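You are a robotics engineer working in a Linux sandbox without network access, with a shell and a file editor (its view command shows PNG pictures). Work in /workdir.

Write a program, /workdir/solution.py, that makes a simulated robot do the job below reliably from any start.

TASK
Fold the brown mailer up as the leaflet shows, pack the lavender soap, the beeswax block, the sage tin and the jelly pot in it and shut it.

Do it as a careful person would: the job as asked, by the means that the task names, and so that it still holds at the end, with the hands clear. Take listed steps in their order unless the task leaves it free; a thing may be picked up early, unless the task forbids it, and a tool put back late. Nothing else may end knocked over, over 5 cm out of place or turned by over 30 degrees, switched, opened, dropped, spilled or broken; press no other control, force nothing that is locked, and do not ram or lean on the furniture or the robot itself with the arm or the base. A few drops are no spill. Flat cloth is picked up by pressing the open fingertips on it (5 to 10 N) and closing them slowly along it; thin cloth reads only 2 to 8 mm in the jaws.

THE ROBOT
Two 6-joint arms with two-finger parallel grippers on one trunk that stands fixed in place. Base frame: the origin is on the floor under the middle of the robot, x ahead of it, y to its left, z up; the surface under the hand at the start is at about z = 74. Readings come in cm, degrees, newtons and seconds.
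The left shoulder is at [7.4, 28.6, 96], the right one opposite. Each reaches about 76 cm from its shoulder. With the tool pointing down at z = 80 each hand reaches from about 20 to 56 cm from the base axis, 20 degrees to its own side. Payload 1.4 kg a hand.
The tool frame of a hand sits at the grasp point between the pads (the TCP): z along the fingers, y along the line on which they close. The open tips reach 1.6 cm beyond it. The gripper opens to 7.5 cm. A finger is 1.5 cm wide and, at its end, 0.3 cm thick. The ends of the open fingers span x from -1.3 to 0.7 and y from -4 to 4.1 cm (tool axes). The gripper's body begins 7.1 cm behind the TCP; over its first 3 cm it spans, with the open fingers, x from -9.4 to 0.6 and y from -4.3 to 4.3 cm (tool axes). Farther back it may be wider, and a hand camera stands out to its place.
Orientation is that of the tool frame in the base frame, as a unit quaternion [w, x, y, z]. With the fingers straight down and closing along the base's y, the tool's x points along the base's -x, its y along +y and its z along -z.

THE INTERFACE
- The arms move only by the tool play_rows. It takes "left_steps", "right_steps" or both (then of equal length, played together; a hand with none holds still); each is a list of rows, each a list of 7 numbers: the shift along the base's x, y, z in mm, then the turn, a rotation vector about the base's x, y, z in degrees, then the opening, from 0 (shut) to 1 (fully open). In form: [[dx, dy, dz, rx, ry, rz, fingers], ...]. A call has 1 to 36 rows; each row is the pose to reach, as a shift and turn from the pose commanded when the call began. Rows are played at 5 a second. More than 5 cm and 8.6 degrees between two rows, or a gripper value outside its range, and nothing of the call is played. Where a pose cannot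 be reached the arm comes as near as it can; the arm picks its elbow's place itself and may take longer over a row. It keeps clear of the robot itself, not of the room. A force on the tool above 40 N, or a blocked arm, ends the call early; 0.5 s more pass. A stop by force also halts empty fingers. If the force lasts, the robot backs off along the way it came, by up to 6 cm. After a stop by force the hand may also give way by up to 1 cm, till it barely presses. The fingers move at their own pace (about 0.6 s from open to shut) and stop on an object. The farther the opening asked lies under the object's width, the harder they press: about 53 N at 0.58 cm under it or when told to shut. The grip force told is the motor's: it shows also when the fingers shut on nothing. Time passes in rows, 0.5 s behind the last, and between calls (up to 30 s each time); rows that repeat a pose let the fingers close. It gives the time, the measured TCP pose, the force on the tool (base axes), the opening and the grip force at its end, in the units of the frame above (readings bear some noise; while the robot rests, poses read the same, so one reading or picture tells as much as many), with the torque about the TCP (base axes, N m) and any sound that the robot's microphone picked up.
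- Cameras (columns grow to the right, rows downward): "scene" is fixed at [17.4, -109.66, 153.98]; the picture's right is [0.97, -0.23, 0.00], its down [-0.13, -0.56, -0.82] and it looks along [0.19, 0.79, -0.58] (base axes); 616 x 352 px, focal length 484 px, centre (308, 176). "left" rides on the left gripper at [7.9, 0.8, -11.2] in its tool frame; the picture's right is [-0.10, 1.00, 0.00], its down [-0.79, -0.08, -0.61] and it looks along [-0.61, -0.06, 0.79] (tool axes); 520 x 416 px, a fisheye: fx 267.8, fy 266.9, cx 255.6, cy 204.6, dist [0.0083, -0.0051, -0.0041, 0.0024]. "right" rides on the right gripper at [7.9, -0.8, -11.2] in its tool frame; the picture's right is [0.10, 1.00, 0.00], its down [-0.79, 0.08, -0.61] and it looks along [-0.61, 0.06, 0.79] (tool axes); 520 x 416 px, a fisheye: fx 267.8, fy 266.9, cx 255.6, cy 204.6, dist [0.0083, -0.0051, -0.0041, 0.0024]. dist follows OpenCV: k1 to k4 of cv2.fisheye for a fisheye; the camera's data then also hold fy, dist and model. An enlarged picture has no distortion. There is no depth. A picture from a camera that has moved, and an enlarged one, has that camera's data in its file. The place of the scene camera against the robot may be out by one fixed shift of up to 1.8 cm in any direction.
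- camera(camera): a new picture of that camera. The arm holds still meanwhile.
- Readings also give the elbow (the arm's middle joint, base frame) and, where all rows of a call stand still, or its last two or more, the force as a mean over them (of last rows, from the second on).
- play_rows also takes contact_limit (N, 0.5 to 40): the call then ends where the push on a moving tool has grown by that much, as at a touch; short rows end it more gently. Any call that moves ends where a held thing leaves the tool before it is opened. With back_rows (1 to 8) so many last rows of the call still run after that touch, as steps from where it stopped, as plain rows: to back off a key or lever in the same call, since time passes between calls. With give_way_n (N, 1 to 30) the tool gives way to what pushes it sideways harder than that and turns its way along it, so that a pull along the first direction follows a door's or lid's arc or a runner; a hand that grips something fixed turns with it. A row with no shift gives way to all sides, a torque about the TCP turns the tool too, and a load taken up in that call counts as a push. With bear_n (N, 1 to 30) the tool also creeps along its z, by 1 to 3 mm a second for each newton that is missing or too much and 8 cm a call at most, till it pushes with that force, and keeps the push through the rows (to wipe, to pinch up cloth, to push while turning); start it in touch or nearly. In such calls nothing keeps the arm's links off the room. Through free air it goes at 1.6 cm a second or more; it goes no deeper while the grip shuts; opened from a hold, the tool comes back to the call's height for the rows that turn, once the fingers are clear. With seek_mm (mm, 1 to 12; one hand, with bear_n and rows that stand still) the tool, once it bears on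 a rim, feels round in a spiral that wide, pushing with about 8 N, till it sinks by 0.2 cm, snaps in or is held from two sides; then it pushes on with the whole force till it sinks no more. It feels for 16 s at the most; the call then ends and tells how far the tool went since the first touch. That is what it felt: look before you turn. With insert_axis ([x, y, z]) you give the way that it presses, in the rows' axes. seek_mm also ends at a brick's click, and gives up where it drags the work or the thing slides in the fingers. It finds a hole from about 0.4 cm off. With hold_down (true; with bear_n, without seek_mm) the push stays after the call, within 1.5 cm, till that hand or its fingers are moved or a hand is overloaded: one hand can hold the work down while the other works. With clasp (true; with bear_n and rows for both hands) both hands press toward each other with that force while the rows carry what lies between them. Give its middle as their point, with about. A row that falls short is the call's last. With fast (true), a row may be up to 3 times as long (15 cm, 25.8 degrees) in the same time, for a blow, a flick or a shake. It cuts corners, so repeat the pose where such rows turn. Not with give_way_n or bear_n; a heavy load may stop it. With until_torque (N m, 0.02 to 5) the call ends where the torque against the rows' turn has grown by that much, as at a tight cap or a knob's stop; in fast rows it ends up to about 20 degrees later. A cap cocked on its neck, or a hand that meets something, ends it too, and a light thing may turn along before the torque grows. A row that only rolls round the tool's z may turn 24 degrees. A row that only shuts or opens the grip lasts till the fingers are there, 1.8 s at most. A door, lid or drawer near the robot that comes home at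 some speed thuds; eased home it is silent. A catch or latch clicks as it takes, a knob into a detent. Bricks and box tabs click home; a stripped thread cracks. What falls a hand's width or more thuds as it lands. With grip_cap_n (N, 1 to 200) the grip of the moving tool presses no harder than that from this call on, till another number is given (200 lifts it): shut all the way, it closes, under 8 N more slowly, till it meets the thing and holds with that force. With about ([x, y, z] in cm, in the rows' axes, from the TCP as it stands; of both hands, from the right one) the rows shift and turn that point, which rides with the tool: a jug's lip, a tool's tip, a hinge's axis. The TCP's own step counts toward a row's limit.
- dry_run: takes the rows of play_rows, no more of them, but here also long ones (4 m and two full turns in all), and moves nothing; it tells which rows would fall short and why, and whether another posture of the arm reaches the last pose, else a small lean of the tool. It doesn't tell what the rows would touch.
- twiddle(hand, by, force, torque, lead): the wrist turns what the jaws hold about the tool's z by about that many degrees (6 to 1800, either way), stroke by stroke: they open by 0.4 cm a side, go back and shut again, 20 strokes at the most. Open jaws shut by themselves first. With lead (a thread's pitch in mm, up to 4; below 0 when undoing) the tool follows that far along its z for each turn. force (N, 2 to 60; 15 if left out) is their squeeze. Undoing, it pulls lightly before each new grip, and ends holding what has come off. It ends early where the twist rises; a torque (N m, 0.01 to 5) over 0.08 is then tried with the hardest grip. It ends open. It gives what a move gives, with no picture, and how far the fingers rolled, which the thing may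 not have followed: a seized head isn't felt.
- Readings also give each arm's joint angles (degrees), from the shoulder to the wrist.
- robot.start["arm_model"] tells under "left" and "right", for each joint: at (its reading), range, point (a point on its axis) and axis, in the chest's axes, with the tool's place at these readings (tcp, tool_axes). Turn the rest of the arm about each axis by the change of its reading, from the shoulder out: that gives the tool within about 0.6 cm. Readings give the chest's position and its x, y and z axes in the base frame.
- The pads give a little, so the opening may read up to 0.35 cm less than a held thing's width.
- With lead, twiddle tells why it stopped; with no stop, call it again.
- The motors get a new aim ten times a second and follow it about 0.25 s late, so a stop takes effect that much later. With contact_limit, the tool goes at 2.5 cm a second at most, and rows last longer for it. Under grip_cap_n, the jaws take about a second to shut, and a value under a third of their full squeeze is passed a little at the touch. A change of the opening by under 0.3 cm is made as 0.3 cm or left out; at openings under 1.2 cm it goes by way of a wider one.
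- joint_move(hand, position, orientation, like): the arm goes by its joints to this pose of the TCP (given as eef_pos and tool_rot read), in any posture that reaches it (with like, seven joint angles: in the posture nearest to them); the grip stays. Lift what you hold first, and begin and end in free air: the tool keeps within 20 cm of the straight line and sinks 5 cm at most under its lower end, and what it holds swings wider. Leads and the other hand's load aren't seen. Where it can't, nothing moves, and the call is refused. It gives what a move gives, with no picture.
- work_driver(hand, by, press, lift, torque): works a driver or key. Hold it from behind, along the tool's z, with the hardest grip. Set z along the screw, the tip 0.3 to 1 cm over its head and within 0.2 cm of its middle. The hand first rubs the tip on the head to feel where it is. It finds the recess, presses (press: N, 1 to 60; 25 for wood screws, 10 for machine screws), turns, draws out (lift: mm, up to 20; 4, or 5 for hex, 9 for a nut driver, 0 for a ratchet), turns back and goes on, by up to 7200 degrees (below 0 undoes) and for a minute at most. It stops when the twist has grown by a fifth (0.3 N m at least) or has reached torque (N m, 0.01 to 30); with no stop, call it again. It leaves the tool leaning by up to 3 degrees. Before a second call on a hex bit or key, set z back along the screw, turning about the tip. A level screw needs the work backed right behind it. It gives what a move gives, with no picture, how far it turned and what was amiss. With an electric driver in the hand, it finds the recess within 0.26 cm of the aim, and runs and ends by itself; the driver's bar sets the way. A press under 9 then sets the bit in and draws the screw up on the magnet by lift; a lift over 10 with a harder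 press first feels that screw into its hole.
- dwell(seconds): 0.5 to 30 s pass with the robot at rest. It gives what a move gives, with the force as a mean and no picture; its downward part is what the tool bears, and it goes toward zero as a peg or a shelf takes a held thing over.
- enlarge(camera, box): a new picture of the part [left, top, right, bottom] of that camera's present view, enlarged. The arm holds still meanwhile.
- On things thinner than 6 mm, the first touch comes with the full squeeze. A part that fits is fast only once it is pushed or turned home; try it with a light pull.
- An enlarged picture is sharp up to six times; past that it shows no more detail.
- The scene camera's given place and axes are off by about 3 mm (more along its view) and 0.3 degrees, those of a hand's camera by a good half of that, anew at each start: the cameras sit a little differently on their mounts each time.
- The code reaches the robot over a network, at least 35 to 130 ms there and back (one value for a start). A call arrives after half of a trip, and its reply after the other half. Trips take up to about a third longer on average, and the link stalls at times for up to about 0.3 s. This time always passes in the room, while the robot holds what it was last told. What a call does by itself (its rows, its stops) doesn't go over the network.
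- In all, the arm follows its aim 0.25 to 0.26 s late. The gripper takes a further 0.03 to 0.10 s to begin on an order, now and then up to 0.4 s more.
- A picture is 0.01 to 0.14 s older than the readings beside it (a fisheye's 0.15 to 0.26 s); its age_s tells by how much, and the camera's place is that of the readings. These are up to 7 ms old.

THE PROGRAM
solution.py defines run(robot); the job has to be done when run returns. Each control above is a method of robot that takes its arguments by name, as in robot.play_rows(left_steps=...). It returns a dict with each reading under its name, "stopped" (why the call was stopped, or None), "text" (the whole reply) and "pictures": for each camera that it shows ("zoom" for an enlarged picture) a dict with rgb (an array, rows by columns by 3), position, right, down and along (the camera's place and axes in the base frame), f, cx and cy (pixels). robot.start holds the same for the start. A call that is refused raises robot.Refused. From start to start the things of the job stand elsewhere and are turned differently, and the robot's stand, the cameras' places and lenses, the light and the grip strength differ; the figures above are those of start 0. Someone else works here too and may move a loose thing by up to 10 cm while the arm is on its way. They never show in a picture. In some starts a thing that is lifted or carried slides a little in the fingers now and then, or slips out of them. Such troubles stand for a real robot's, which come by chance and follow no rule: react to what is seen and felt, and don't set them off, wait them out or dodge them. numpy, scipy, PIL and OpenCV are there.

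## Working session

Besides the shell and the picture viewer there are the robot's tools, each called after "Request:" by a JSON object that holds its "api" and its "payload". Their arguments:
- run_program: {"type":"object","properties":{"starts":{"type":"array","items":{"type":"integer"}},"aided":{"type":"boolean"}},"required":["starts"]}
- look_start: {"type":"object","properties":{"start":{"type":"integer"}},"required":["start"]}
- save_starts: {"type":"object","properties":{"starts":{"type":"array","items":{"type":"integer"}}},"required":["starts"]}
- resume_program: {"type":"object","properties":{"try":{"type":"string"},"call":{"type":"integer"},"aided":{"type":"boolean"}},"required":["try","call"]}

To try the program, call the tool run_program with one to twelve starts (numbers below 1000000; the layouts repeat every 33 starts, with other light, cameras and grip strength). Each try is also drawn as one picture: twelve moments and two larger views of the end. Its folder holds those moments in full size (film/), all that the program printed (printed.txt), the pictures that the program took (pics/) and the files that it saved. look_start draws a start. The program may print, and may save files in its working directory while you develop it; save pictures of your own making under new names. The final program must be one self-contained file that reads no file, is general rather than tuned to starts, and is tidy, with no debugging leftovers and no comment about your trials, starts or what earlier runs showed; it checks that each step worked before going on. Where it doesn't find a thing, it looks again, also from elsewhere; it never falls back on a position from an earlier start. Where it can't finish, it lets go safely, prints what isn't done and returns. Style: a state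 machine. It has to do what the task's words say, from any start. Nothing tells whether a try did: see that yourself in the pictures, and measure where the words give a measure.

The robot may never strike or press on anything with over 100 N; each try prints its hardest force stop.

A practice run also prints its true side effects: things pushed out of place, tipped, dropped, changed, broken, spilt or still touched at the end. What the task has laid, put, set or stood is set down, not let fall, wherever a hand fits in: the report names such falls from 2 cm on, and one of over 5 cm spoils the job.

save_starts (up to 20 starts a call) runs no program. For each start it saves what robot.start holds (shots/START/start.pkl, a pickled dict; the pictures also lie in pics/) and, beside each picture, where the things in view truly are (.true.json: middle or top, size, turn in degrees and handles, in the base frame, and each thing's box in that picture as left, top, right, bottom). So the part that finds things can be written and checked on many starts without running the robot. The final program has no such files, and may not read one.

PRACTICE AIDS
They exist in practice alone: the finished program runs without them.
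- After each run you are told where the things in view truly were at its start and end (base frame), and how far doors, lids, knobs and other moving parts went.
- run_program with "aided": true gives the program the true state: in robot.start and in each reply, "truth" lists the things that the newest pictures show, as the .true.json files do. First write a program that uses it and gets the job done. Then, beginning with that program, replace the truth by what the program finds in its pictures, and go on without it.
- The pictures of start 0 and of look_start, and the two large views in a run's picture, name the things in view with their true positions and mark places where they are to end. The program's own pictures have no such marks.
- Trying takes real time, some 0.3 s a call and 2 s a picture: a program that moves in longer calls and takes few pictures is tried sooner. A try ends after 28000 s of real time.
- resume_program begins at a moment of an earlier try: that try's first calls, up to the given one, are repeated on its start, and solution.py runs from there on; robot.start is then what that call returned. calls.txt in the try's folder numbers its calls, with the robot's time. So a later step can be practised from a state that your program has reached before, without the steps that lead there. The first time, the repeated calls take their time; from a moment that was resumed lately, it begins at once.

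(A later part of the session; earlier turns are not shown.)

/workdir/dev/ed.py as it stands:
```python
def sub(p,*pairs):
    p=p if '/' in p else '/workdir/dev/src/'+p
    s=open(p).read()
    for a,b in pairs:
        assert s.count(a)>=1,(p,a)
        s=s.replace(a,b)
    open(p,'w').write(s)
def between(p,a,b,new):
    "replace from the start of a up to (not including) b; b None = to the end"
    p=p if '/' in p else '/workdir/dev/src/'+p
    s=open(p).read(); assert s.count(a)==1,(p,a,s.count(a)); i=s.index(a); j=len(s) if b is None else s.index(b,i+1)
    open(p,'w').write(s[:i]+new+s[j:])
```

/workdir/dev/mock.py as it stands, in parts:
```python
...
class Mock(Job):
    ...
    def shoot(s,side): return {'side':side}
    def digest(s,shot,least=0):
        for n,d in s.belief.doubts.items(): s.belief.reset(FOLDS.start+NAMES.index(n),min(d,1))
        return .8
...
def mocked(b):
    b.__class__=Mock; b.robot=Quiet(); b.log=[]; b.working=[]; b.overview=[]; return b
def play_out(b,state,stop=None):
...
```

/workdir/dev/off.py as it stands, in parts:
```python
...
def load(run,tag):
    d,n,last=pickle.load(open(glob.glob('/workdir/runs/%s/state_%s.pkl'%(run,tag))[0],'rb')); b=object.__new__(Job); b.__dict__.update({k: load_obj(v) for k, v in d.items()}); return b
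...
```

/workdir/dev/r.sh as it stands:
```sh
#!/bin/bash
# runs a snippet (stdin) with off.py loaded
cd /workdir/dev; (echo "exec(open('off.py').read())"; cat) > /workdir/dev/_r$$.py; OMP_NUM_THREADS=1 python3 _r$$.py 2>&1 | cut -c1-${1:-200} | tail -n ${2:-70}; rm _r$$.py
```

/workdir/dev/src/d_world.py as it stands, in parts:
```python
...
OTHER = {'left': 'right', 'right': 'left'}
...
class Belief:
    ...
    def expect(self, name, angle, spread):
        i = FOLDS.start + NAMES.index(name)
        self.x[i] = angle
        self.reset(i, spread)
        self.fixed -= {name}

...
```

```bash
cd /workdir/dev; cat src/l_job.py; cat x_r.py
```

```text
# ---------------------------------------------------------------- the job

TRIES = dict(survey=4, clear=12, back_wall=14, front_wall=9, ears=12, side_walls=22, wings=10, pack=16, tuck=4, shut=9)


def beyond(point, low, high):
    """How far a point lies outside a rectangle."""
    return np.linalg.norm(point[:2] - np.clip(point[:2], low, high))


def wing_touch(side, holds):
    return Touch(side, 'wing' + SUFFIX[side], (19.8, 11.4 * SIGN[side]), holds, sidelong=True)


class Job(Packer):
    """The states of the job. Each does one step towards its goal, measures what came of it and names the next state."""

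    def __init__(self, robot):
        super().__init__(robot)
        self.overview, self.roles, self.parked = [], {}, {}
        self.nudges = []

    def look_round(self, points):
        return [self.overlook(side, (x, y * SIGN[side], TABLE), 36) for x, y in points for side in SIDES]

    def find_goods(self):
        for points in (SURVEY, WIDER_SURVEY):
            if any(thing.pose is None for thing in self.things):
                self.let_go()
                self.locate_goods(self.look_round(points))
                self.mind()
        missing = [thing.name for thing in self.things if thing.pose is None]
        if missing:
            raise Trouble('not found: ' + ', '.join(missing))

    def gauge(self, side, name):
        """Measures a fold that was just bent."""
        self.glance(side)
        angle = self.inspect(side, name)
        self.most[name] = ELASTIC + angle / KEPT if angle > 3 else 0.0

    def crease(self, name, touches, to, dwell, **options):
        """Folds a crease far over so that it stays, each time a little farther."""
        side = self.bend(name, touches, to + min(4 * self.attempts[name], 10), dwell, **options)
        self.attempts[name] += 1
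        for ear in NAMES:
            if ear.startswith(name + 'ear'):
                self.belief.expect(ear, -6, 12)
        return side

    def wall_touches(self, wall, sides):
        """The ways to push a wall inwards while the mailer is held at its side."""
        holds = [(side, self.side_spots(OTHER[side])) for side in sides]
        if wall == 'back':
            return [Touch(side, 'lid', (u, 8.2 * SIGN[side]), spots, sidelong=True) for u in (17, 19.5) for side, spots in holds]
        return [Touch(side, 'front', (-10.35, (5.5 if spots is FLOOR_SPOTS else -3) * SIGN[side]), spots) for side, spots in holds]

    def keep_on_bench(self, shift=2.0, degrees=7, bench=BENCH):
        """Takes the mailer to the bench if it lies farther off than this."""
        with contextlib.suppress(NoRoom):
            for slack in (1, 1.3, 1.6):
                if np.greater(gap(self.belief.box, bench), (slack * shift, slack * degrees)).any():
                    self.haul(bench)

    def survey(self):
        shots = self.look_round(SURVEY)
        if not self.locate_mailer(shots[:2], 20, 180) and not self.locate_mailer(shots + self.look_round(WIDER_SURVEY), 20, 180):
            raise Trouble('not found: the mailer')
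        self.far_end = self.mailer()[:, 0].max()
        self.overview = shots
        self.locate_goods(shots)
        self.mind()
        self.find_goods()
        return 'clear'

    def hindrances(self, role, side, things):
        """What it costs a hand to pry the back wall off the table or to push it on, and which of these goods are in its way."""
        def cost(goods):
            self.mind(only=goods)
            if role == 'pry':
                return max(self.plan_flick(side, ['backear' + SUFFIX[side]], *EAR_FLICK).cost, self.plan_pry(side).cost)
            return self.plan_push(wing_touch(side, []), 'back', stages(16, 110, 30), 4).cost + 0.15 * (side != self.roles['pry'])

        free = cost([])
        things = [thing for thing in things if cost([thing]) > free + 0.3]
        self.mind()
        return free + 0.2 * len(things), things

    def elbow_room(self, place):
        """How far a place is from the way of the mailer to the bench, and from the hands there."""
        stops = [blend(self.belief.box, FAR_BENCH, s) for s in np.linspace(0, 1, 7)] + [BENCH]
        swept = [apply(inverse(stop), place) for stop in stops]
        room = [beyond(point, -half, half) + 3.5 - i / 2 for i, point in enumerate(swept) for half in np.array([(12.5, 15.3), (6.3, 23.2)])]
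        return min(room + [beyond(point, *corners) for point in swept[-2:] for corners in (((-2, -25), (5, 25)), ((-16, -18), (13, 18)))])

    def parking_places(self, thing, count=5):
        """Places (mailer frame) on the bare table that are out of the way."""
        s, places = np.sign(thing.pose[1, 3] - self.belief.box[1, 3]), []
        others = [other.pose[:3, 3] for other in self.things if other is not thing and other.pose is not None] + [0 * Z]
        for place in np.array([(x, y * s, TABLE) for x in range(27, 61, 3) for y in range(30, 55, 3)]):
            ring = place + np.vstack([circle(5), circle(12)])
            bare = np.max([sample(view.bare, view.project(apply(inverse(camera), ring))[None])[0] for view, camera in map(self.sight, self.overview)], axis=0)
            near = min(beyond(apply(inverse(self.belief.box), place) * (1, SIGN[side], 1), (4, 10), (27, 29)) for side in self.roles.values())
            if bare.mean() > 0.9 and cdist([place], others).min() > 9.5 and self.elbow_room(place) > 6 and near > 4:
                places.append(place)
        if not places:
            raise NoRoom(f'there is no free place for the {thing.name}')
        places.sort(key=lambda place: np.hypot(place[0] - 42, place[1] - 33 * s) + 0.3 * np.linalg.norm(place - thing.pose[:3, 3]))
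        return [inverse(self.belief.box) @ flat_pose(x, y, np.degrees(np.arctan2(y - 30 * s, x - 6))) for x, y, _ in places[:count]]

    def in_the_way(self):
        """Shares the first steps out between the hands; gives the goods that have to be set aside."""
        loose = [thing for thing in self.things if thing.pose is not self.parked.get(thing.name)]
        blocking = [thing for thing in loose if self.elbow_room(thing.pose[:3, 3]) < 5]
        for role in ('pry', 'push'):
            plans = {side: self.hindrances(role, side, [thing for thing in loose if thing not in blocking])
                     for side in SIDES if self.roles.get(role, side) == side}
            self.roles[role] = min(plans, key=lambda side: plans[side][0])
            blocking += plans[self.roles[role]][1]
        return blocking

    def clear(self):
        """Sets aside the goods that lie where the mailer or the hands must go."""
        if not self.carried:
            self.find_goods()
            thing = max(self.in_the_way(), key=lambda thing: abs(thing.pose[1, 3]), default=None)
            if not thing:
                return 'back_wall'
            try:
                self.take_up(thing, self.parking_places(thing))
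            except NoRoom:
                self.parked[thing.name] = thing.pose
                self.mind()
                return 'clear'
        thing = self.carried
        self.set_down(self.parking_places(thing))
        self.parked[thing.name] = thing.pose
        return 'clear'

    def stands(self, wall):
        """Whether a wall stands upright enough; a little less will do after each attempt."""
        return self.belief.angles[wall] > 88 - 2.5 * self.attempts[wall]

    def back_wall(self):
        back = self.belief.angles['back']
        side = self.roles['pry' if back < 12 else 'push']
        ear = 'backear' + SUFFIX[side]
        if back < 12 and self.belief.angles[ear] < 6:
            self.flick(side, [ear], *EAR_FLICK)
            self.gauge(side, ear)
            return 'back_wall'
        if back < 12:
            self.pry(side)
        elif back < 30:
            self.bend('back', [wing_touch(side, FLOOR_SPOTS)], 85, 5, off=4, force=28)
            self.attempts['back'] = 0
        elif not self.stands('back'):
            try:
                side = self.crease('back', self.wall_touches('back', (side, OTHER[side])), 150, 60, off=3, force=28)
            except NoRoom:
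                self.haul(blend(self.belief.box, BENCH, 0.45))
                return 'back_wall'
        else:
            return 'front_wall'
        self.belief.loosen([ear, 'wing' + SUFFIX[side]], 6)
        self.belief.loosen(['lid'], 3)
        self.gauge(side, 'back')
        return 'back_wall'

    def front_wall(self):
        if self.belief.angles['front'] < 40:
            self.keep_on_bench(1.7, 8, FAR_BENCH)
            side = OTHER[self.roles['push']]
            self.scoop_front(side)
        elif not self.stands('front'):
            self.keep_on_bench()
            side = self.crease('front', self.wall_touches('front', self.free_first()), 149, 60, force=28)
        else:
            return 'ears'
        self.gauge(side, 'front')
        return 'front_wall'

    def ears(self):
        self.keep_on_bench()
        for side, (wall, u) in itertools.product(self.free_first(), (('front', -8.4), ('back', 8.6))):
            ear = wall + 'ear' + SUFFIX[side]
            if self.belief.doubts[ear] > 4:
                self.inspect(self.free_first()[0], ear)
            if self.belief.angles[ear] < 76:
                self.crease(ear, [Touch(side, ear, (u, 13.5 * SIGN[side]), FLOOR_SPOTS)], 148, 15, force=24)
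                self.belief.loosen([wall], 6)
                self.gauge(side, ear)
                return 'ears'
        return 'side_walls'

    def side_walls(self):
        sides = [side for side in self.free_first() if side not in self.locked]
        if not sides:
            return 'wings'
        angles = self.belief.angles
        side = max(sides, key=lambda side: angles['outer' + SUFFIX[side]] > 22)
        outer, wing = 'outer' + SUFFIX[side], 'wing' + SUFFIX[side]
        slack = [wall for wall in WALLS if angles[wall] < (86, 84, 0)[self.nudges.count(wall)]]
        if angles[wing] > 13:
            self.gauge(self.bend(wing, [Touch(hand, wing, (18.6, 12.8 * SIGN[side]), FLOOR_SPOTS) for hand in (side, OTHER[side])], -28), wing)
        elif angles[outer] < 22:
            self.flick(side, flap_of(side), *FLAP_FLICK)
            self.gauge(side, outer)
        elif slack:
            self.nudges.append(slack[0])
            self.gauge(self.bend(slack[0], self.wall_touches(slack[0], (side, OTHER[side])), 98), slack[0])
        else:
            self.nudges.clear()
            clicks = self.clicks
            self.roll(side)
            if self.clicks > clicks or not self.sprang_open(side):
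                self.press_home(side)
            if self.clicks > clicks:
                self.locked.add(side)
                self.belief.fix(wall_of(side) + list(WALLS) * (len(self.locked) - 1), 90)
        return 'side_walls'

    def wings(self):
        if max(self.belief.angles['wingL'], self.belief.angles['wingR']) < 40:
            self.keep_on_bench(1.2, 4)
        for side in self.free_first():
            wing = 'wing' + SUFFIX[side]
            if self.belief.angles[wing] < 40:
                self.turn_wing(side)
            elif self.belief.angles[wing] < 80:
                side = self.crease(wing, [Touch(hand, wing, (18.6, 12.8 * SIGN[side]), FLOOR_SPOTS) for hand in (side, OTHER[side])], 150, 15)
            else:
                continue
            self.belief.loosen(['lid'], 3)
            self.gauge(side, wing)
            return 'wings'
        return 'pack'

    def packed(self, thing):
        return thing.pose is not None and np.linalg.norm(apply(inverse(self.belief.box), thing.pose[:3, 3])[:2] - SLOTS[thing.name]) < 2.0

    def towards_slot(self, step, thing):
        """A thing goes straight to its place in the tray, or by way of one where it can be grasped better."""
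        try:
            step([slot_of(thing)])
        except NoRoom:
            step(self.parking_places(thing))

    def pack(self):
        if not self.carried:
            self.find_goods()
            loose = [thing for thing in self.things if not self.packed(thing)]
            if not loose:
                return 'tuck'
            self.towards_slot(partial(self.take_up, loose[0]), loose[0])
        self.towards_slot(self.set_down, self.carried)
        return 'pack'

    def tuck(self):
        if self.belief.angles['tuck'] > 35:
            return 'shut'
        self.keep_on_bench(1.5, 6)
        self.gauge(self.turn_tuck(), 'tuck')
        return 'tuck'

    def shut(self):
        lid = self.belief.angles['lid']
        if lid > 85:
            return 'done'
        if lid > 66:
            side = self.press_lid()
        elif lid > 18:
            side = self.reopen()
        else:
            self.keep_on_bench(1.5, 6)
            side = self.shut_lid()
        if self.inspect(side, 'lid') < 66:
            self.inspect(side, 'tuck')
        return 'shut'

    def loosen_hands(self):
        """Stops pushing, lets go of the mailer and draws both hands clear; what is carried stays in the fingers."""
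        self.holder = None
        for side in sorted(SIDES, key=lambda side: -self.arms[side].push[2]):
            if side != self.carrier:
                self.anchor(side)
                if side in self.busy and self.arms[side].width > 0.1:
                    self.grip(side, min(self.arms[side].width + 2.5, OPEN), grip_cap_n=200)
                T, tip = self.meant(side), self.tip(side)
                inside = beyond(tip, -FLOOR_HALF, FLOOR_HALF) < 1 and tip[2] < 8 and T[2, 2] < -0.6
                self.reach_for(side, shifted(T, (11 - tip[2]) * Z) if inside else shifted(drawn_back(T, 7), Z))
        self.busy &= {self.carrier}
        for side in SIDES:
            self.retire(side)

    def recover(self):
        if self.carried:
            self.check_grip()
        self.loosen_hands()
        if self.overview:
            self.belief.loosen(self.working, 35)
            self.doubt()
            shots = [self.overlook(side, self.belief.box[:3, 3], 36, 25) for side in SIDES if side != self.carrier]
            if not any(self.locate_mailer(shots, *reach) for reach in ((0, 0), (10, 30), (20, 180))):
                raise Trouble('not found: the mailer')

    def work(self):
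        state, tries, upsets = 'survey', dict.fromkeys(TRIES, 0), 0
        while state != 'done' and tries[state] < TRIES[state] and upsets < 5:
            try:
                if upsets:
                    self.recover()
                tries[state], upsets = tries[state] + 1, 0
                state = getattr(self, state)()
            except (Trouble, self.robot.Refused) as trouble:
                print(f'{state}: {trouble}')
                upsets += 1
        with contextlib.suppress(Trouble, self.robot.Refused):
            self.loosen_hands()
        if state != 'done':
            print('Not done:', ', '.join(list(TRIES)[list(TRIES).index(state):]))


def run(robot):
    Job(robot).work()
import traceback
SHORT = lambda k: k.replace('frontear', 'fe').replace('backear', 'be').replace('outer', 'o').replace('inner', 'i').replace('wing', 'w').replace('top', 't')
TRUE, TOLD = {}, {}
_add = Log.add
def add(s, name, kw, r):
    _add(s, name, kw, r)
    for t in r.get('truth', []): TRUE[t['name']] = t
Log.add = add
def summary(b):
    m, a = truth_of({'truth': list(TRUE.values())}); out = []; B = b.belief
    if m:
        p = (*m['centre'][:2], wrap(m['yaw'] + 90), m['tilt'])
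        if np.abs(np.subtract(p, TOLD.get('box', (0,) * 4)) * (1, 1, .3, .3)).max() > .8: TOLD['box'] = p; out.append('BOX %.1f %.1f %d' % p[:3] + (' t%d' % p[3]) * (p[3] > 1))
        e = np.r_[B.box[:2, 3] - p[:2], wrap(yaw_of(B.box) - p[2])]
        if np.abs(e * (1, 1, .4)).max() > 1.5: out.append('boxerr%s' % e)
    for k, v in B.angles.items():
        t = a.get(k, v)
        if abs(t - TOLD.get(k, 0)) > 4 or abs(t - v) > 5: TOLD[k] = t; out.append('%s %d' % (SHORT(k), round(t)) + ('(b%d)' % round(v)) * int(abs(t - v) > 3))
    for g in b.things:
        t = TRUE.get(g.name); k = g.name.split()[1]
        if t and g.pose is not None:
            e = np.r_[g.pose[:2, 3] - t['centre'][:2], 0 if g.round else wrap(yaw_of(g.pose) - t['yaw'], 180) / 10]; p = (*t['centre'], t['tilt'] / 10, *e)
            if np.abs(np.subtract(p, TOLD.setdefault(k, (*p[:4], 0, 0, 0)))).max() > 2:
                TOLD[k] = p; c = apply(inverse(flat_pose(*m['centre'][:2], m['yaw'] + 90)), t['centre']) if m else np.zeros(3) + 99
                out.append('%s %s' % (k.upper(), 'in%s' % c if abs(c[:2]).max() < 10 else np.array(t['centre'])) + (' t%d' % t['tilt']) * (t['tilt'] > 2) + (' err%s' % e) * int(np.abs(e).max() > 1.5))
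    return re.sub(r' +', ' ', ' '.join(out)).replace('[ ', '[').replace(' ]', ']')
DID = []; FAILS = []; DONE = []
def noted(name):
    f = getattr(Job, name)
    def w(self, *a, **k):
        c = self.clicks; DID.append(name + ''.join(':' + (x[0] if x in SIDES else SHORT(x)) for x in a[:1] if isinstance(x, str))); r = f(self, *a, **k)
        if self.clicks > c: DID[-1] += '=%d' % (self.clicks - c)
        return r
    setattr(Job, name, w)
for _n in 'flick pry bend haul scoop_front roll press_home turn_wing turn_tuck shut_lid reopen press_lid'.split(): noted(_n)
class Stop(Exception): pass
STOP = globals().get('STOP')
def staged(name):
    f = getattr(Job, name)
    def w(self):
        if name != 'recover':
            self.state = name; save_state(self, str(self.robot.n))
            if name == STOP: raise Stop()
        n = self.robot.n; DID.clear()
        try: r = f(self)
        except Exception as e:
            brief('#%d %s' % (n, name), *DID, '!! #%d' % self.robot.n, type(e).__name__[:3], str(e)[:110], '@', '<'.join([x.name for x in traceback.extract_tb(e.__traceback__) if x.name != 'w'][:0:-1]), '|', summary(self))
            FAILS.append(self.state)
            if FAILS.count(self.state) >= (5 if self.state in ('clear', 'pack') else 3) and isinstance(e, Trouble): raise Stop()
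            raise
        if self.robot.n > n: brief('#%d %s' % (n, name), *DID, '|', summary(self)); DONE.append(tuple(DID))
        if DID and DONE[-3 - ('flick' in DID[0]):].count(tuple(DID)) >= 3 + ('flick' in DID[0]) + (name == 'back_wall' and 'bend' in DID[0]): raise Stop()
        if DID and (DONE.count(tuple(DID)) == 6 or sum(d[0] == DID[0] for d in DONE if d and d[0][:4] == 'roll') == 3): raise Stop()
        return r
    setattr(Job, name, w)
for _n in list(TRIES) + ['recover']: staged(_n)
def run(robot):
    t = time.time()
    if 'STATE' in globals():
        b = resume(robot, Job); first = b.state; b.survey = lambda: first
        for x in b.robot.last.get('truth', []): TRUE[x['name']] = x
        summary(b)
    else: b = Job(Log(robot))
    try: b.work()
    except Stop: pass
    brief('END #%d cpu %.0f real %.0f' % (b.robot.n, time.process_time(), time.time() - t))
```

```bash
cd /workdir/dev; sed -n 255,423p src/j_fold.py
```

```text
    def press(self, side, spot, force, dwell=0):
        poses = touching(np.array(spot), -Z, UPRIGHT)
        course = self.plan_rigid(side, [Station(shifted(poses, 3 * Z), dislike=3 * (1 + poses[:, 2, 2])), Station(poses, push=-force * Z, spare=['lid'] * (dwell > 0))],
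                                 others=self.balls(OTHER[side]))
        above, down = course.ways
        self.approach(course)
        self.go({side: [down.T, down]}, speed=0.7, hold=2 + 5 * dwell)
        self.go({side: [down.T, above]})

    def press_home(self, side):
        """Presses on the top of a rolled wall."""
        for name in flap_of(side):
            self.belief.expect(name, 90, 2.5)
        self.press(side, (0.7, 9.35 * SIGN[side], RIM + 0.1), 19)

    # the lid

    def turn_wing(self, side, to=120):
        """Pinches a wing of the lid and turns it in."""
        s, wing = SIGN[side], 'wing' + SUFFIX[side]
        first = self.belief.angles[wing]
        steps = [{wing: a} for a in stages(first, to, 30)[1:]] + [{wing: 0.6 * to}]
        course = self.prepare([(partial(self.plan_twist, side, wing, [(20.3, 12.4 * s)], s * np.arange(220, 280, 10), steps),
                                self.side_spots(OTHER[side]))])
        self.seize(course)
        self.twist(course, [{wing: a} for a in stages(first, to, 12)])
        self.robot.dwell(seconds=5)
        self.twist(course, [{wing: a} for a in stages(to, 0.6 * to, 12)])
        self.release(side)
        self.belief.expect(wing, self.creased(wing, to), 9)
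        self.belief.nudged(0.3, 1)

    def plan_tuck(self, side, to):
        lid = 80 - self.belief.angles['back']
        steps = [{'lid': lid, 'tuck': a} for a in (to / 3, to * 2 / 3, to)] + [{'tuck': 0.55 * to}]
        course = self.plan_twist(side, 'tuck', [(27.6, 5.0 * SIGN[side])], SIGN[side] * np.arange(180, 260, 10), steps)
        course.lid, course.to = lid, to
        return course

    def turn_tuck(self):
        """Pinches the tuck flap and turns it towards the tray; gives the hand that did."""
        course = self.prepare([(partial(self.plan_tuck, side, to), self.side_spots(OTHER[side])) for to in (90, 80) for side in self.free_first()])
        first, lid, to = self.belief.angles, course.lid, course.to
        self.seize(course)
        self.twist(course, [{'lid': first['lid'] + min(2 * s, 1) * (lid - first['lid']), 'tuck': first['tuck'] + s * (to - first['tuck'])}
                            for s in np.linspace(0, 1, 8)])
        self.robot.dwell(seconds=15)
        self.twist(course, [{'lid': lid, 'tuck': 0.8 * to}, {'tuck': 0.55 * to}])
        self.release(course.side)
        self.belief.expect('tuck', self.creased('tuck', to, True), 6)
        self.belief.loosen(['lid'], 3)
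        return course.side

    def plan_reopen(self, side):
        def station(lid, force=0.0, off=0.0):
            angles = {**self.belief.angles, 'lid': lid}
            edge = spot_on(angles, 'tuck', (29.85, 2 * SIGN[side]))[0]
            poses = touching(edge - off * X, X, UPRIGHT) @ pose(p=1.5 * Z)
            return Station(poses, 0, force * X, {'lid': lid}, ['tuck'], 4 * (UPRIGHT[:, 0, 2] - 0.55) ** 2 + UPRIGHT[:, 0, 0] ** 2)

        lid = self.belief.angles['lid']
        return self.plan_rigid(side, [station(lid, off=2.5)] + [station(a, 2.5) for a in stages(lid, -28, 15)] + [station(5, off=2.5)])

    def reopen(self):
        """Pushes a lid that hangs over the tray back by the edge of its tuck flap; gives the hand that did."""
        course = self.prepare([(partial(self.plan_reopen, side), self.side_spots(OTHER[side])) for side in self.free_first()])
        self.shove(course.side, course.ways[1:-1])
        self.robot.dwell(seconds=10)
        self.shove(course.side, course.ways[-1:])
        self.belief.expect('lid', 0, 9)
        return course.side

    def straddling(self, side, lid, tuck, gape=0.0, bite=BITE):
        """Open fingers across the ridge between lid and tuck flap: one at a point of the flap, the other gape cm above the lid."""
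        folds = {'lid': lid, 'tuck': tuck}
        angles = {**self.belief.angles, **folds}
        low, (high, downwards) = apply(panel_poses(angles)['tuck'], bite), spot_on(angles, 'lid', (20.5, 0))
        levers = np.array([[lever(angles, crease, low, axis) for axis in (X, Z)] for crease in folds])
        push = np.linalg.solve(levers, [self.spring(crease, angle) for crease, angle in folds.items()]) @ (X, Z)
        if gape < 0.5:
            push = 2.6 * downwards + np.interp(lid, (35, 65), (4.5, 3)) * np.cross(downwards, Y)
        lean = max(lid + tuck / 2 - 92, np.interp(tuck, (50, 116), (20, 1)))
        width = min(((low - high) @ downwards + gape) / (turn(Y, -lean)[:, 0] @ -downwards), OPEN)
        poses = [pad(low + v * SIGN[side] * Y, turn(Y, -lean) @ turn(X, tilt * SIGN[side]) @ -Z, back * Y, X, width) for v, tilt, back in STRADDLES]
        return Station(poses, width, push, folds, ('lid', 'tuck'))

    def lid_pressing(self, side, lid, lean, width, force):
        folds = {'lid': lid, 'tuck': 180 - lid}
        high = spot_on({**self.belief.angles, **folds}, 'lid', (20.7, 0))[0]
        poses = [pad(high + v * SIGN[side] * Y, turn(Y, -lean) @ turn(X, tilt * SIGN[side]) @ -Z, back * Y, -X, width) for v, tilt, back in STRADDLES]
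        return Station(poses, width, -force * Z, folds, ('lid', 'tuck'))

    def plan_shut(self, side):
        lid, tuck = self.belief.angles['lid'], self.belief.angles['tuck']
        marks = [(lid + s ** 0.7 * (25 - lid), tuck + s * (114 - tuck), 1.5 - 0.9 * s ** 4) for s in np.linspace(0.2, 1, 5)]
        marks += [(a, 117, 0) for a in (29, 38, 46, 53, 59, 65, 71)]
        before = [self.straddling(side, lid, tuck, 1.5) for _ in range(2)]
        for station, off in zip(before, (4.0, 0.8)):
            station.poses, station.push = shifted(station.poses, off * Z), 0 * Z
        pressing = [self.lid_pressing(side, *mark) for mark in ((77, 14, 5.7, 5), (84, 0, 6.3, 6), (92, 0, 6.3, 9), (72, 0, 6.3, 0))]
        course = self.plan_rigid(side, before + [self.straddling(side, *mark) for mark in marks] + pressing)
        course.marks = marks
        return course

    def post_watcher(self, course):
        """The idle hand goes to where it sees the tuck flap from the front and the side."""
        side = OTHER[course.side]
        sight = unit([0.55, -0.65 * SIGN[side], -0.5])
        station = Station(viewing(np.array([-3, 2 * SIGN[side], 11]), 29), dislike=8 * (1 - ATTITUDES @ SIGHT @ sight))
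        self.approach(self.plan_rigid(side, [station], others=self.swept(course), cloud=self.wake(course)))

    def steer(self, course, lid, tuck, gape):
        """Moves the straddling hand, with the card where it lies on the fingers, towards these folds; the other hand sees what came of it."""
        side, poses = course.side, panel_poses(self.belief.angles)
        low, high = sorted(apply(self.here(side), [(0, s * self.arms[side].width / 2, TIP) for s in (-1, 1)]), key=lambda tip: tip[0])
        bite = np.clip(apply(inverse(poses['tuck']), low), (26.9, 0, -0.6), (28.9, 0, 0.6)) if course.touching else BITE
        if not gape:
            course.lead = poses['lid'][:3, 2] * (poses['lid'][:3, 2] @ course.lead)
            lid = min(lid, np.degrees(np.arccos((bite[0] - 24) / 12)))
            if course.touching == 2:
                gape = np.clip(-apply(inverse(poses['lid']), high)[2] - 0.1, -0.7, 0.4)
            course.touching = 2
        else:
            course.touching = 1
        way = self.straddling(side, lid, tuck, gape, bite).way(course.picks[0])
        self.shove(side, [Way(shifted(way.T, course.lead), way.grip, way.push)], speed=0.8)
        course.lead = np.clip(course.lead + 0.7 * (apply(way.T, TIP * Z) - self.tip(side)) * (1, 0, 1), -1.8, 1.8)
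        self.belief.expect('lid', lid, 7)
        self.belief.expect('tuck', tuck, 9)
        self.belief.nudged(0.5, 1.5)
        self.digest(self.shoot(OTHER[side]))
        self.shoot(side)

    def shut_lid(self):
        """One open hand folds the tuck flap under, leads it in behind the front wall and presses the lid home."""
        self.let_go()
        course = min((self.plan_shut(side) for side in SIDES), key=lambda course: course.cost)
        side = course.side
        self.post_watcher(course)
        self.belief.loosen(['lid', 'tuck'], 2)
        self.approach(course)
        planned, course = course, self.plan_shut(side)
        course.picks, course.lead, course.touching = planned.picks, 0 * Z, 0
        self.go({side: course.stations[1].way(course.picks[0])}, speed=1.2)
        self.settle([side], 0.25, 2)
        self.busy.add(side)
        for lid, tuck, gape in course.marks:
            for _ in range(3):
                self.steer(course, lid, tuck, gape)
                if tuck < 110 or lid > 62 or self.belief.angles['tuck'] > 109:
                    break
            else:
                raise Trouble('the tuck flap does not fold under')
        *pressing, above = [station.way(course.picks[0]) for station in course.stations[-4:]]
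        self.shove(side, pressing, speed=0.6)
        self.robot.dwell(seconds=30)
        self.shove(side, [Way(pressing[-1].T), above], speed=0.6)
        self.busy.discard(side)
        self.belief.expect('tuck', 90, 2)
        self.belief.expect('lid', 90, 5)
        self.belief.nudged(1.0, 3)
        return side

    def press_lid(self):
        self.retire('right')
        self.press('left', (-2.5, 0, RIM), 12, 6)
        self.belief.expect('lid', 90, 5)
        return 'left'
```

```bash
cd /workdir/dev; cat src/h_look.py; cat mock.py | head -80
```

```text
# ---------------------------------------------------------------- moving about and looking

SURVEY = (42, 2), (34, 30), (56, 28)
WIDER_SURVEY = (24, 46), (46, 48), (62, 12), (30, 14)


class Lookout(Planner):
    """Moves the hands in the mailer's frame, and keeps track of the mailer and the goods."""

    def __init__(self, robot):
        super().__init__(robot)
        self.things = make_things()
        self.busy = set()
        self.lenses = {side: View(robot.start['pictures'][side]) for side in SIDES}
        self.mounts = {side: inverse(self.arms[side].read_pose) @ self.lenses[side].read_pose for side in SIDES}
        self.far_end = 58.0
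        self.mind()

    def here(self, side):
        return inverse(self.belief.box) @ self.tool(side)

    def meant(self, side):
        return inverse(self.belief.box) @ self.aimed(side)

    def tip(self, side):
        return apply(self.here(side), TIP * Z)

    def go(self, paths, **options):
        return self.move({side: [way.carried(self.belief.box) for way in ways(path)] for side, path in paths.items()}, **options)

    def grip(self, side, width, **options):
        """Opens or shuts the fingers and waits till they stand still."""
        for _ in range(4):
            before = self.arms[side].width
            self.go({side: Way(self.meant(side), width)}, hold=3, **options)
            if abs(self.arms[side].width - width) < 0.35 or abs(self.arms[side].width - before) < 0.05:
                return

    def bring(self, side, way, load=None):
        """Takes a hand to a pose through free air; the other hand makes room if it is idle."""
        way, other = way.carried(self.belief.box), OTHER[side]
        centres, radii = arm_balls(self.belief, side, self.posture(side, way.T), OPEN)
        if room_between(centres, radii, self.balls(other))[0] < 5:
            self.retire(other)
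        path = self.route(side, way, load)
        if path is None and other not in self.busy:
            self.retire(other)
            path = self.route(side, way, load)
        if path is None or not self.follow(side, path, self.arms[side].grip if way.grip is None else way.grip):
            raise Trouble(f'the {side} hand did not get to {np.round(way.T[:3, 3], 1)}')

    def retire(self, side):
        s = SIGN[side]
        way = Way(hand((31, 32 * s, TABLE + 22), leaning(-50 * s, 28), heading(150 * s)))
        if side not in self.busy and gap(way.T, self.aimed(side))[0] > 1.5:
            path = self.route(side, way)
            if path is None or not self.follow(side, path, 0):
                raise Trouble(f'the {side} hand cannot get out of the way')

    def reach_for(self, side, T):
        """Moves a hand straight towards a pose, as far as the arm reaches."""
        start = self.meant(side)
        for s in np.linspace(1, 0.1, 10):
            with contextlib.suppress(Trouble):
                return self.go({side: blend(start, T, s)}, speed=1.5)

    def mind(self, but=None, only=None):
        """Has the hands keep off the goods, and off whatever stands behind the place where the blank lay."""
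        goods = [thing.points() for thing in (self.things if only is None else only) if thing.pose is not None and thing is not but]
        behind = np.array([(self.far_end + 2 + 0.6 * z, y, TABLE + z) for y in range(-34, 35, 2) for z in range(0, 30, 2)])
        for thing in self.things:
            if thing.pose is not None:
                behind = behind[np.linalg.norm(behind - thing.pose[:3, 3], axis=1) > 8]
        self.cloud = np.vstack([behind] + goods)

    def sight(self, shot):
        return shot['view'], self.belief.tool(shot['side'], shot['q']) @ shot['mount']

    def overlook(self, side, point, distance, slant=0):
        """A picture from above a point (base frame), or from so many degrees off the vertical."""
        poses = viewing(np.array(point, float), distance)
        moved = np.abs(self.belief.postures(side, poses)[0] - self.arms[side].q).max(axis=1)
        off = np.degrees(np.arccos(-(ATTITUDES @ SIGHT)[:, 2])) - slant
        course = self.plan_rigid(side, [Station(inverse(self.belief.box) @ poses, dislike=(off / 36) ** 2 + moved / 300)])
        if course.cost < AWKWARD:
            self.bring(side, course.ways[0])
        return self.shoot(side)

    def doubt(self):
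        """Allows that the mailer has slid a little, and that the folds last worked on did not come out as expected."""
        self.belief.nudged(1.2, 4)
        self.belief.loosen([name for name, doubt in self.belief.doubts.items() if doubt > 6.5], 35)
        self.belief.loosen([name for name, angle in self.belief.angles.items() if abs(angle) > 5], 6)

    def glance(self, side):
        """Looks at the mailer from where a hand is; gives the picture, or None if that does not show it about where it was."""
        shot = self.shoot(side)
        share = self.digest(shot)
        if share is None or share >= FOUND:
            return shot
        self.doubt()
        return shot if (self.digest(shot, SURE) or 0) >= SURE else None

    def watch(self, side):
        shot = self.glance(side)
        if not shot:
            raise Trouble('the mailer is not where it was')
        return shot

    def arrive(self, side, way):
        """Takes a hand to a pose and looks at the mailer from there, or from above if it shows badly from there."""
        self.bring(side, way)
        self.settle([side])
        if not self.glance(side):
            if (self.digest(self.overlook(side, self.belief.box[:3, 3], 32, 25), SURE) or 0) < SURE:
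                raise Trouble('the mailer is not where it was')
            self.bring(side, way)
            self.settle([side])

    def locate_mailer(self, shots, shift, degrees):
        """Searches these pictures for the mailer; tells whether it was found."""
        before = self.belief.copy()
        if shift:
            self.belief.box = search_mailer([self.sight(shot) for shot in shots], self.belief.angles, self.belief.box, shift, degrees)
        self.belief.forget_place(2.0, 4.0)
        if max(self.digest(shot) or 0 for shot in shots) > SURE:
            return True
        self.belief = before
        return False

    def locate_goods(self, shots):
        """Takes each missing thing to lie where these pictures agree best that it does."""
        for thing in reversed(self.things):
            if thing.pose is None:
                taken = np.array([other.pose[:3, 3] for other in self.things if other.pose is not None] + [0 * Z])
                found = [(place, score) for shot in shots for place, score in thing.sightings(*self.sight(shot))
                         if cdist([place[:3, 3]], taken).min() > 3.2]
                if found:
                    places, scores = map(np.array, zip(*found))
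                    votes = (cdist(places[:, :2, 3], places[:, :2, 3]) < 4.5) * scores ** 2
                    near = votes[votes.sum(axis=1).argmax()]
                    if near.sum() > thing.least ** 2:
                        thing.pose = flat_pose(*(near @ places[:, :2, 3] / near.sum()), yaw_of(places[near.argmax()]))

    def clearness(self, side, T, name, angle):
        """How much a hand's camera would tell of a fold."""
        view, camera, angles = self.lenses[side], T @ self.mounts[side], {**self.belief.angles, name: angle}
        edges = visible_edges(view, camera, angles)
        edges = subset(edges, edges['pixel'][:, 1] < 160 + 1.4 * np.abs(edges['pixel'][:, 0] - view.centre[0]))
        balls = self.balls(OTHER[side])
        centres = apply(inverse(self.belief.box @ camera), balls[:, :3])
        along = np.clip(edges['point'] @ centres.T / dots(edges['point'], edges['point'])[:, None], 0, 1)
        edges = subset(edges, (np.linalg.norm(along[..., None] * edges['point'][:, None] - centres, axis=2) > balls[:, 3] + 0.5).all(axis=1))
        slopes = np.minimum(np.abs(edge_slopes(view, camera, angles, edges)[1][:, NAMES.index(name)]), 1)
        return slopes ** 2 @ np.where(edges['outline'], 1, 0.4) * min(edges['outline'].sum() / 80, 1)

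    def vantage(self, side, name, used):
        """A pose from which a fold shows well, unlike those that were used."""
        angle = self.belief.angles[name]
        middle = apply(panel_poses(self.belief.angles)[name], PANEL_POINTS[name].mean(axis=0))
        station = Station(viewing(middle, 25))
        cost = self.awkwardness(side, station, self.balls(OTHER[side]))
        cost += np.abs(self.belief.postures(side, self.belief.box @ station.poses)[0] - self.arms[side].q).max(axis=1) / 200
        cost += 3 * (tree_of(self.mailer()).query(apply(self.belief.box, station.poses[:, :3, 3]))[0] < 5)
        for T in used:
            cost += 3 * (ATTITUDES @ SIGHT @ (T[:3, :3] @ SIGHT) > 0.9)
        order = np.argsort(cost)[:max(1, (cost < 1.3).sum())]
        picks = order[np.unique(np.round(3.5 * ATTITUDES[order] @ SIGHT), axis=0, return_index=True)[1]]
        return station.poses[min(picks, key=lambda i: cost[i] - sum(np.log(0.3 + self.clearness(side, station.poses[i], name, a))
                                                                    for a in (angle, angle - 20)))]

    def inspect(self, side, name):
        """Measures a fold, from new places till a picture agrees with what was expected or with another picture."""
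        guesses, used, misses = [(self.belief.angles[name], np.clip(1.5 * self.belief.doubts[name], 6, 15))], [], 0
        for _ in range(4):
            used.append(self.vantage(side, name, used))
            self.bring(side, Way(used[-1], 0))
            self.belief.expect(name, guesses[0][0], 35)
            misses += not self.glance(side)
            if misses > 1:
                raise Trouble('the mailer is not where it was')
            angle = self.belief.angles[name]
            if self.belief.doubts[name] < 6:
                if any(abs(angle - guess) < within for guess, within in guesses):
                    return angle
                guesses.append((angle, 6))
        self.belief.expect(name, guesses[-1][0], 8)
        return guesses[-1][0]
# runs the job on a perfect, blind robot: mock.py [layouts...]
from off import *
import sys,multiprocessing as mp,traceback
class Quiet:
    Refused=KeyError; n=0; last={'text':'','stopped':None}
    def dwell(s,**k): pass
class Mock(Job):
    def play(s,plans,**o):
        for side,plan in plans.items():
            a=s.arms[side]; a.aim,a.lead,a.push,a.grip=plan[-1]; a.q=a.aim.copy(); a.width=a.grip
            if a.grip<.9 and side in s.locked and abs(abs(s.tip(side)[1])-9.5)<.5 and s.tip(side)[2]<6: a.width=.9
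        s.robot.n+=1
        return True
    def anchor(s,side): pass
    def shoot(s,side): return {'side':side}
    def digest(s,shot,least=0):
        for n,d in s.belief.doubts.items(): s.belief.reset(FOLDS.start+NAMES.index(n),min(d,1))
        return .8
    def felt(s,*a): pass
    def spot(s,*a): return np.eye(4)
    def check_grip(s): pass
    def fit_held(s,shot): pass
    def sight(s,shot): return None,np.eye(4)
    def roll(s,side): Job.roll(s,side); s.clicks+=2
    def gauge(s,side,name):
        if name in WALLS and s.belief.angles[name]>80: s.belief.expect(name,87,1)
        Job.gauge(s,side,name)
    def hold(s,c,*a,**k): s.log.append('h%.1f'%c.cost); Job.hold(s,c,*a,**k)
    def approach(s,c): s.log.append('%s%.1f'%(c.side[0],c.cost)); Job.approach(s,c)
for _n in ('check_packed','check_place'): setattr(Mock,_n,lambda s,*a:True)
Mock.parking_places=lambda s,g,count=5:[inverse(s.belief.box)@flat_pose(x,42*np.sign(g.pose[1,3]-s.belief.box[1,3]),0) for x in ((36,) if g.round else (47,))]
def mocked(b):
    b.__class__=Mock; b.robot=Quiet(); b.log=[]; b.working=[]; b.overview=[]; return b
def play_out(b,state,stop=None):
    out=[]
    for _ in range(70):
        if state in ('done',stop): break
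        t=time.process_time(); b.log=[]
        try: new=getattr(b,state)()
        except Exception as e:
            out.append('%s %s !! %r %s'%(state,' '.join(b.log),e,'<'.join('%s:%d'%(x.name,x.lineno) for x in traceback.extract_tb(e.__traceback__)[:0:-1]))); break
        if b.log: out.append('%s %s (%ds)'%(state[:5],' '.join(b.log),time.process_time()-t))
        state=new
    return ' | '.join(out)
def one(a):
    run,tag=a.split(':'); b=mocked(load(run,tag)); return a+' '+play_out(b,b.state)
if __name__=='__main__':
    for r in mp.Pool(2).imap(one,sys.argv[1:]): print(r)
```

```bash
cd /workdir/dev; python3 - <<'E'
from ed import *
sub('src/j_fold.py',("        self.digest(self.shoot(OTHER[side]))\n        self.shoot(side)\n","        self.digest(self.shoot(OTHER[side]))\n        self.digest(self.shoot(side))\n"))
E
timeout 550 ./r.sh <<'E' 2>&1 | tail -8 | cut -c1-400
from mock import *
for lid,tuck in ((50,60),(40,75),(75,100),(30,65)):
    b=mocked(load('088_start11',716))
    b.belief.expect('lid',lid,1); b.belief.expect('tuck',tuck,1)
    print(lid,tuck,play_out(b,'shut'))
E
```

```text
50 60 shut h0.7 l0.0 (3s) | shut r0.0 l0.1 (2s)
40 75 shut h0.7 l0.0 (3s) | shut r0.0 l0.3 (2s)
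75 100 shut l0.2 (1s)
30 65 shut h0.7 l0.0 (3s) | shut r0.0 l0.1 (2s)
```

```bash
cd /workdir/dev; python3 build.py x_t.py x_r.py
```

```text
NO ATTRIBUTE flare
NO ATTRIBUTE scene
NO ATTRIBUTE berth
```

Request:
{"api": "run_program", "payload": {"starts": [1,3,5,10,11,12,13,17,21,23], "aided": true}}

```text
start 1: the program ran to its end; ended at 141 s after 62 calls; force stops 0; side effects: none; picture: runs/089_start1/film.png
truly, at the start (base frame, cm): brown mailer middle [43.4, 6.8, 74.1], turned -96.0 degrees; lavender soap middle [63.7, -29.2, 75.2], turned -145.0 degrees; brown mailer inside top [43.8, 6.8, 74.3], turned -96.0 degrees; beeswax block middle [59.9, 27.2, 75.0], turned 84.0 degrees; sage tin middle [56.0, 44.8, 75.2], turned -67.0 degrees; jelly pot middle [35.3, -32.6, 75.9], turned 13.0 degrees; brown mailer left inner wall middle [45.5, 26.6, 74.1], turned to 0.0 degrees (shut 90.0, open 0.0); brown mailer left wall top middle [45.1, 23.2, 74.1], turned to 0.0 degrees (shut 90.0, open 0.0); brown mailer left front ear middle [35.6, 19.9, 74.1], turned to -0.0 degrees (shut 90.0, open 0.0); brown mailer left outer wall middle [44.8, 19.7, 74.1], turned to 0.0 degrees (shut 90.0, open 0.0); brown mailer right inner wall middle [41.3, -13.0, 74.1], turned to 0.0 degrees (shut 90.0, open 0.0)
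truly, at the end (base frame, cm): brown mailer middle [43.4, 6.8, 74.1], turned -96.0 degrees; lavender soap middle [63.7, -29.2, 75.2], turned -145.0 degrees; brown mailer inside top [43.8, 6.8, 74.3], turned -96.0 degrees; beeswax block middle [59.9, 27.2, 75.0], turned 84.0 degrees; sage tin middle [56.0, 44.8, 75.2], turned -67.0 degrees; jelly pot middle [35.3, -32.6, 75.9], turned 13.0 degrees; brown mailer right outer wall middle [42.0, -6.1, 74.2], turned to 0.0 degrees (shut 90.0, open 0.0); brown mailer left outer wall middle [44.7, 19.8, 74.2], turned to 0.0 degrees (shut 90.0, open 0.0); brown mailer left front ear middle [35.5, 20.0, 74.2], turned to 0.0 degrees (shut 90.0, open 0.0); brown mailer right wall top middle [41.7, -9.6, 74.2], turned to -0.0 degrees (shut 90.0, open 0.0); brown mailer right front ear middle [33.0, -4.4, 74.2], turned to 0.0 degrees (shut 90.0, open 0.0); brown mailer left wall top middle [45.1, 23.2, 74.2], turned to -0.0 degrees (shut 90.0, open 0.0); brown mailer right back ear middle [51.2, -6.2, 74.9], turned to 16.5 degrees (shut 90.0, open 0.0); brown mailer front wall middle [34.2, 7.8, 74.2], turned to 0.0 degrees (shut 90.0, open 0.0); brown mailer right inner wall middle [41.3, -13.0, 74.2], turned to -0.0 degrees (shut 90.0, open 0.0); brown mailer left inner wall middle [45.5, 26.6, 74.2], turned to -0.0 degrees (shut 90.0, open 0.0)
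truly, parts that move: brown mailer left inner wall turns from 90 (shut) to 0 (open) degrees: 0 at the start, 0 to 0 on the way, -0 at the end; brown mailer left wall top turns from 90 (shut) to 0 (open) degrees: 0 at the start, 0 to 0 on the way, -0 at the end; brown mailer left front ear turns from 90 (shut) to 0 (open) degrees: -0 at the start, -0 to -0 on the way, 0 at the end; brown mailer left outer wall turns from 90 (shut) to 0 (open) degrees: 0 at the start, 0 to 0 on the way, 0 at the end; brown mailer right inner wall turns from 90 (shut) to 0 (open) degrees: 0 at the start, 0 to 0 on the way, -0 at the end; brown mailer front wall turns from 90 (shut) to 0 (open) degrees: 0 at the start, 0 to 0 on the way, 0 at the end; brown mailer right front ear turns from 90 (shut) to 0 (open) degrees: -0 at the start, -0 to -0 on the way, 0 at the end; brown mailer right outer wall turns from 90 (shut) to 0 (open) degrees: 0 at the start, 0 to 0 on the way, 0 at the end
back_wall: the left hand finds no place to hold the mailer
back_wall: the left hand finds no place to hold the mailer

start 3: the program ran to its end; ended at 195 s after 106 calls; force stops 0; side effects: none; picture: runs/089_start3/film.png
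truly, at the start (base frame, cm): brown mailer middle [33.7, 5.3, 74.1], turned -118.0 degrees; lavender soap middle [52.6, -24.4, 75.2], turned 95.0 degrees; brown mailer inside top [34.1, 5.1, 74.3], turned -118.0 degrees; beeswax block middle [30.3, 33.9, 75.0], turned -141.0 degrees; sage tin middle [59.8, 21.9, 75.2], turned -174.0 degrees; jelly pot middle [35.0, -25.0, 75.9], turned -19.0 degrees; brown mailer left front ear middle [31.4, 20.4, 74.1], turned to -0.0 degrees (shut 90.0, open 0.0); brown mailer front wall middle [25.5, 9.7, 74.1], turned to 0.0 degrees (shut 90.0, open 0.0); brown mailer left outer wall middle [39.9, 16.8, 74.1], turned to 0.0 degrees (shut 90.0, open 0.0); brown mailer left wall top middle [41.5, 19.8, 74.1], turned to 0.0 degrees (shut 90.0, open 0.0); brown mailer left inner wall middle [43.1, 22.9, 74.1], turned to 0.0 degrees (shut 90.0, open 0.0); brown mailer left back ear middle [47.6, 11.8, 74.1], turned to 0.0 degrees (shut 90.0, open 0.0); brown mailer right front ear middle [19.9, -1.2, 74.1], turned to -0.0 degrees (shut 90.0, open 0.0); brown mailer back wall middle [41.9, 0.9, 74.1], turned to -0.0 degrees (shut 90.0, open 0.0); brown mailer right outer wall middle [27.6, -6.2, 74.1], turned to 0.0 degrees (shut 90.0, open 0.0); brown mailer right wall top middle [25.9, -9.2, 74.1], turned to 0.0 degrees (shut 90.0, open 0.0)
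truly, at the end (base frame, cm): brown mailer middle [33.7, 5.3, 74.1], turned -118.0 degrees; lavender soap middle [53.8, -30.0, 75.2], turned 1.0 degrees; brown mailer inside top [34.1, 5.1, 74.3], turned -118.0 degrees; beeswax block middle [30.3, 33.9, 75.0], turned -141.0 degrees; sage tin middle [59.8, 21.9, 75.2], turned -174.0 degrees; jelly pot middle [41.7, -39.0, 75.9], turned -33.0 degrees; brown mailer right outer wall middle [27.6, -6.2, 74.2], turned to 0.0 degrees (shut 90.0, open 0.0); brown mailer right back ear middle [36.1, -9.7, 75.1], turned to 19.4 degrees (shut 90.0, open 0.0); brown mailer front wall middle [25.5, 9.7, 74.2], turned to 0.0 degrees (shut 90.0, open 0.0); brown mailer left front ear middle [31.4, 20.4, 74.2], turned to 0.0 degrees (shut 90.0, open 0.0); brown mailer right wall top middle [26.0, -9.2, 74.2], turned to -0.0 degrees (shut 90.0, open 0.0); brown mailer left outer wall middle [39.9, 16.8, 74.2], turned to 0.0 degrees (shut 90.0, open 0.0); brown mailer right inner wall middle [24.3, -12.2, 74.2], turned to 0.0 degrees (shut 90.0, open 0.0); brown mailer right front ear middle [19.9, -1.2, 74.2], turned to 0.0 degrees (shut 90.0, open 0.0); brown mailer back wall middle [41.9, 0.9, 74.1], turned to -0.0 degrees (shut 90.0, open 0.0); brown mailer left wall top middle [41.5, 19.9, 74.2], turned to -0.0 degrees (shut 90.0, open 0.0)
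truly, parts that move: brown mailer left front ear turns from 90 (shut) to 0 (open) degrees: -0 at the start, -0 to -0 on the way, 0 at the end; brown mailer front wall turns from 90 (shut) to 0 (open) degrees: 0 at the start, 0 to 0 on the way, 0 at the end; brown mailer left outer wall turns from 90 (shut) to 0 (open) degrees: 0 at the start, 0 to 0 on the way, 0 at the end; brown mailer left wall top turns from 90 (shut) to 0 (open) degrees: 0 at the start, 0 to 0 on the way, -0 at the end; brown mailer left inner wall turns from 90 (shut) to 0 (open) degrees: 0 at the start, 0 to 0 on the way, -0 at the end; brown mailer left back ear turns from 90 (shut) to 0 (open) degrees: 0 at the start, 0 to 0 on the way, 0 at the end; brown mailer right front ear turns from 90 (shut) to 0 (open) degrees: -0 at the start, -0 to -0 on the way, 0 at the end; brown mailer back wall turns from 90 (shut) to 0 (open) degrees: -0 at the start, -0 to -0 on the way, -0 at the end
back_wall: the left hand finds no place to hold the mailer
back_wall: the left hand finds no place to hold the mailer

start 5: the program ran to its end; ended at 191 s after 106 calls; force stops 0; side effects: none; picture: runs/089_start5/film.png
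truly, at the start (base frame, cm): brown mailer middle [44.5, -0.9, 74.1], turned -118.0 degrees; lavender soap middle [62.5, -34.5, 75.2], turned 167.0 degrees; brown mailer inside top [44.9, -1.1, 74.3], turned -118.0 degrees; beeswax block middle [68.6, 11.3, 75.0], turned 4.0 degrees; sage tin middle [38.1, 23.1, 75.2], turned 159.0 degrees; jelly pot middle [38.3, -37.3, 75.9], turned -58.0 degrees; brown mailer front wall middle [36.3, 3.4, 74.1], turned to 0.0 degrees (shut 90.0, open 0.0); brown mailer right front ear middle [30.7, -7.5, 74.1], turned to -0.0 degrees (shut 90.0, open 0.0); brown mailer right inner wall middle [35.3, -18.6, 74.1], turned to 0.0 degrees (shut 90.0, open 0.0); brown mailer right wall top middle [36.9, -15.6, 74.1], turned to 0.0 degrees (shut 90.0, open 0.0); brown mailer right outer wall middle [38.5, -12.5, 74.1], turned to 0.0 degrees (shut 90.0, open 0.0); brown mailer left front ear middle [42.0, 14.2, 74.1], turned to -0.0 degrees (shut 90.0, open 0.0); brown mailer right back ear middle [47.0, -16.0, 74.1], turned to 0.0 degrees (shut 90.0, open 0.0); brown mailer left outer wall middle [50.5, 10.6, 74.1], turned to 0.0 degrees (shut 90.0, open 0.0); brown mailer left wall top middle [52.1, 13.7, 74.1], turned to 0.0 degrees (shut 90.0, open 0.0); brown mailer back wall middle [52.8, -5.2, 74.1], turned to -0.0 degrees (shut 90.0, open 0.0)
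truly, at the end (base frame, cm): brown mailer middle [44.5, -0.9, 74.2], turned -117.0 degrees; lavender soap middle [51.0, -44.4, 75.2], turned 163.0 degrees; brown mailer inside top [44.9, -1.1, 74.3], turned -117.0 degrees; beeswax block middle [68.6, 11.3, 75.0], turned 4.0 degrees; sage tin middle [44.6, 33.0, 75.2], turned -167.0 degrees; jelly pot middle [38.3, -37.3, 75.9], turned -58.0 degrees; brown mailer right outer wall middle [38.5, -12.5, 74.2], turned to 0.0 degrees (shut 90.0, open 0.0); brown mailer right back ear middle [47.0, -15.9, 74.9], turned to 15.9 degrees (shut 90.0, open 0.0); brown mailer right wall top middle [36.9, -15.5, 74.2], turned to -0.0 degrees (shut 90.0, open 0.0); brown mailer right inner wall middle [35.3, -18.6, 74.2], turned to -0.0 degrees (shut 90.0, open 0.0); brown mailer right front ear middle [30.7, -7.5, 74.2], turned to 0.0 degrees (shut 90.0, open 0.0); brown mailer back wall middle [52.8, -5.2, 74.2], turned to -0.0 degrees (shut 90.0, open 0.0); brown mailer front wall middle [36.3, 3.4, 74.2], turned to 0.0 degrees (shut 90.0, open 0.0); brown mailer right lid wing middle [55.9, -19.3, 74.2], turned to 0.0 degrees (shut 90.0, open 0.0); brown mailer lid middle [60.9, -9.4, 74.2], turned to 0.0 degrees (shut 90.0, open 0.0); brown mailer left outer wall middle [50.5, 10.6, 74.2], turned to 0.0 degrees (shut 90.0, open 0.0)
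truly, parts that move: brown mailer front wall turns from 90 (shut) to 0 (open) degrees: 0 at the start, 0 to 0 on the way, 0 at the end; brown mailer right front ear turns from 90 (shut) to 0 (open) degrees: -0 at the start, -0 to -0 on the way, 0 at the end; brown mailer right inner wall turns from 90 (shut) to 0 (open) degrees: 0 at the start, 0 to 0 on the way, -0 at the end; brown mailer right wall top turns from 90 (shut) to 0 (open) degrees: 0 at the start, 0 to 0 on the way, -0 at the end; brown mailer right outer wall turns from 90 (shut) to 0 (open) degrees: 0 at the start, 0 to 0 on the way, 0 at the end; brown mailer left front ear turns from 90 (shut) to 0 (open) degrees: -0 at the start, -0 to -0 on the way, 0 at the end; brown mailer right back ear turns from 90 (shut) to 0 (open) degrees: 0 at the start, 0 to 21.1 on the way, 15.9 at the end; brown mailer left outer wall turns from 90 (shut) to 0 (open) degrees: 0 at the start, 0 to 0 on the way, 0 at the end
back_wall: the left hand finds no place to hold the mailer
back_wall: the left hand finds no place to hold the mailer

start 10: the program ran to its end; ended at 112 s after 55 calls; force stops 0; side effects: none; picture: runs/089_start10/film.png
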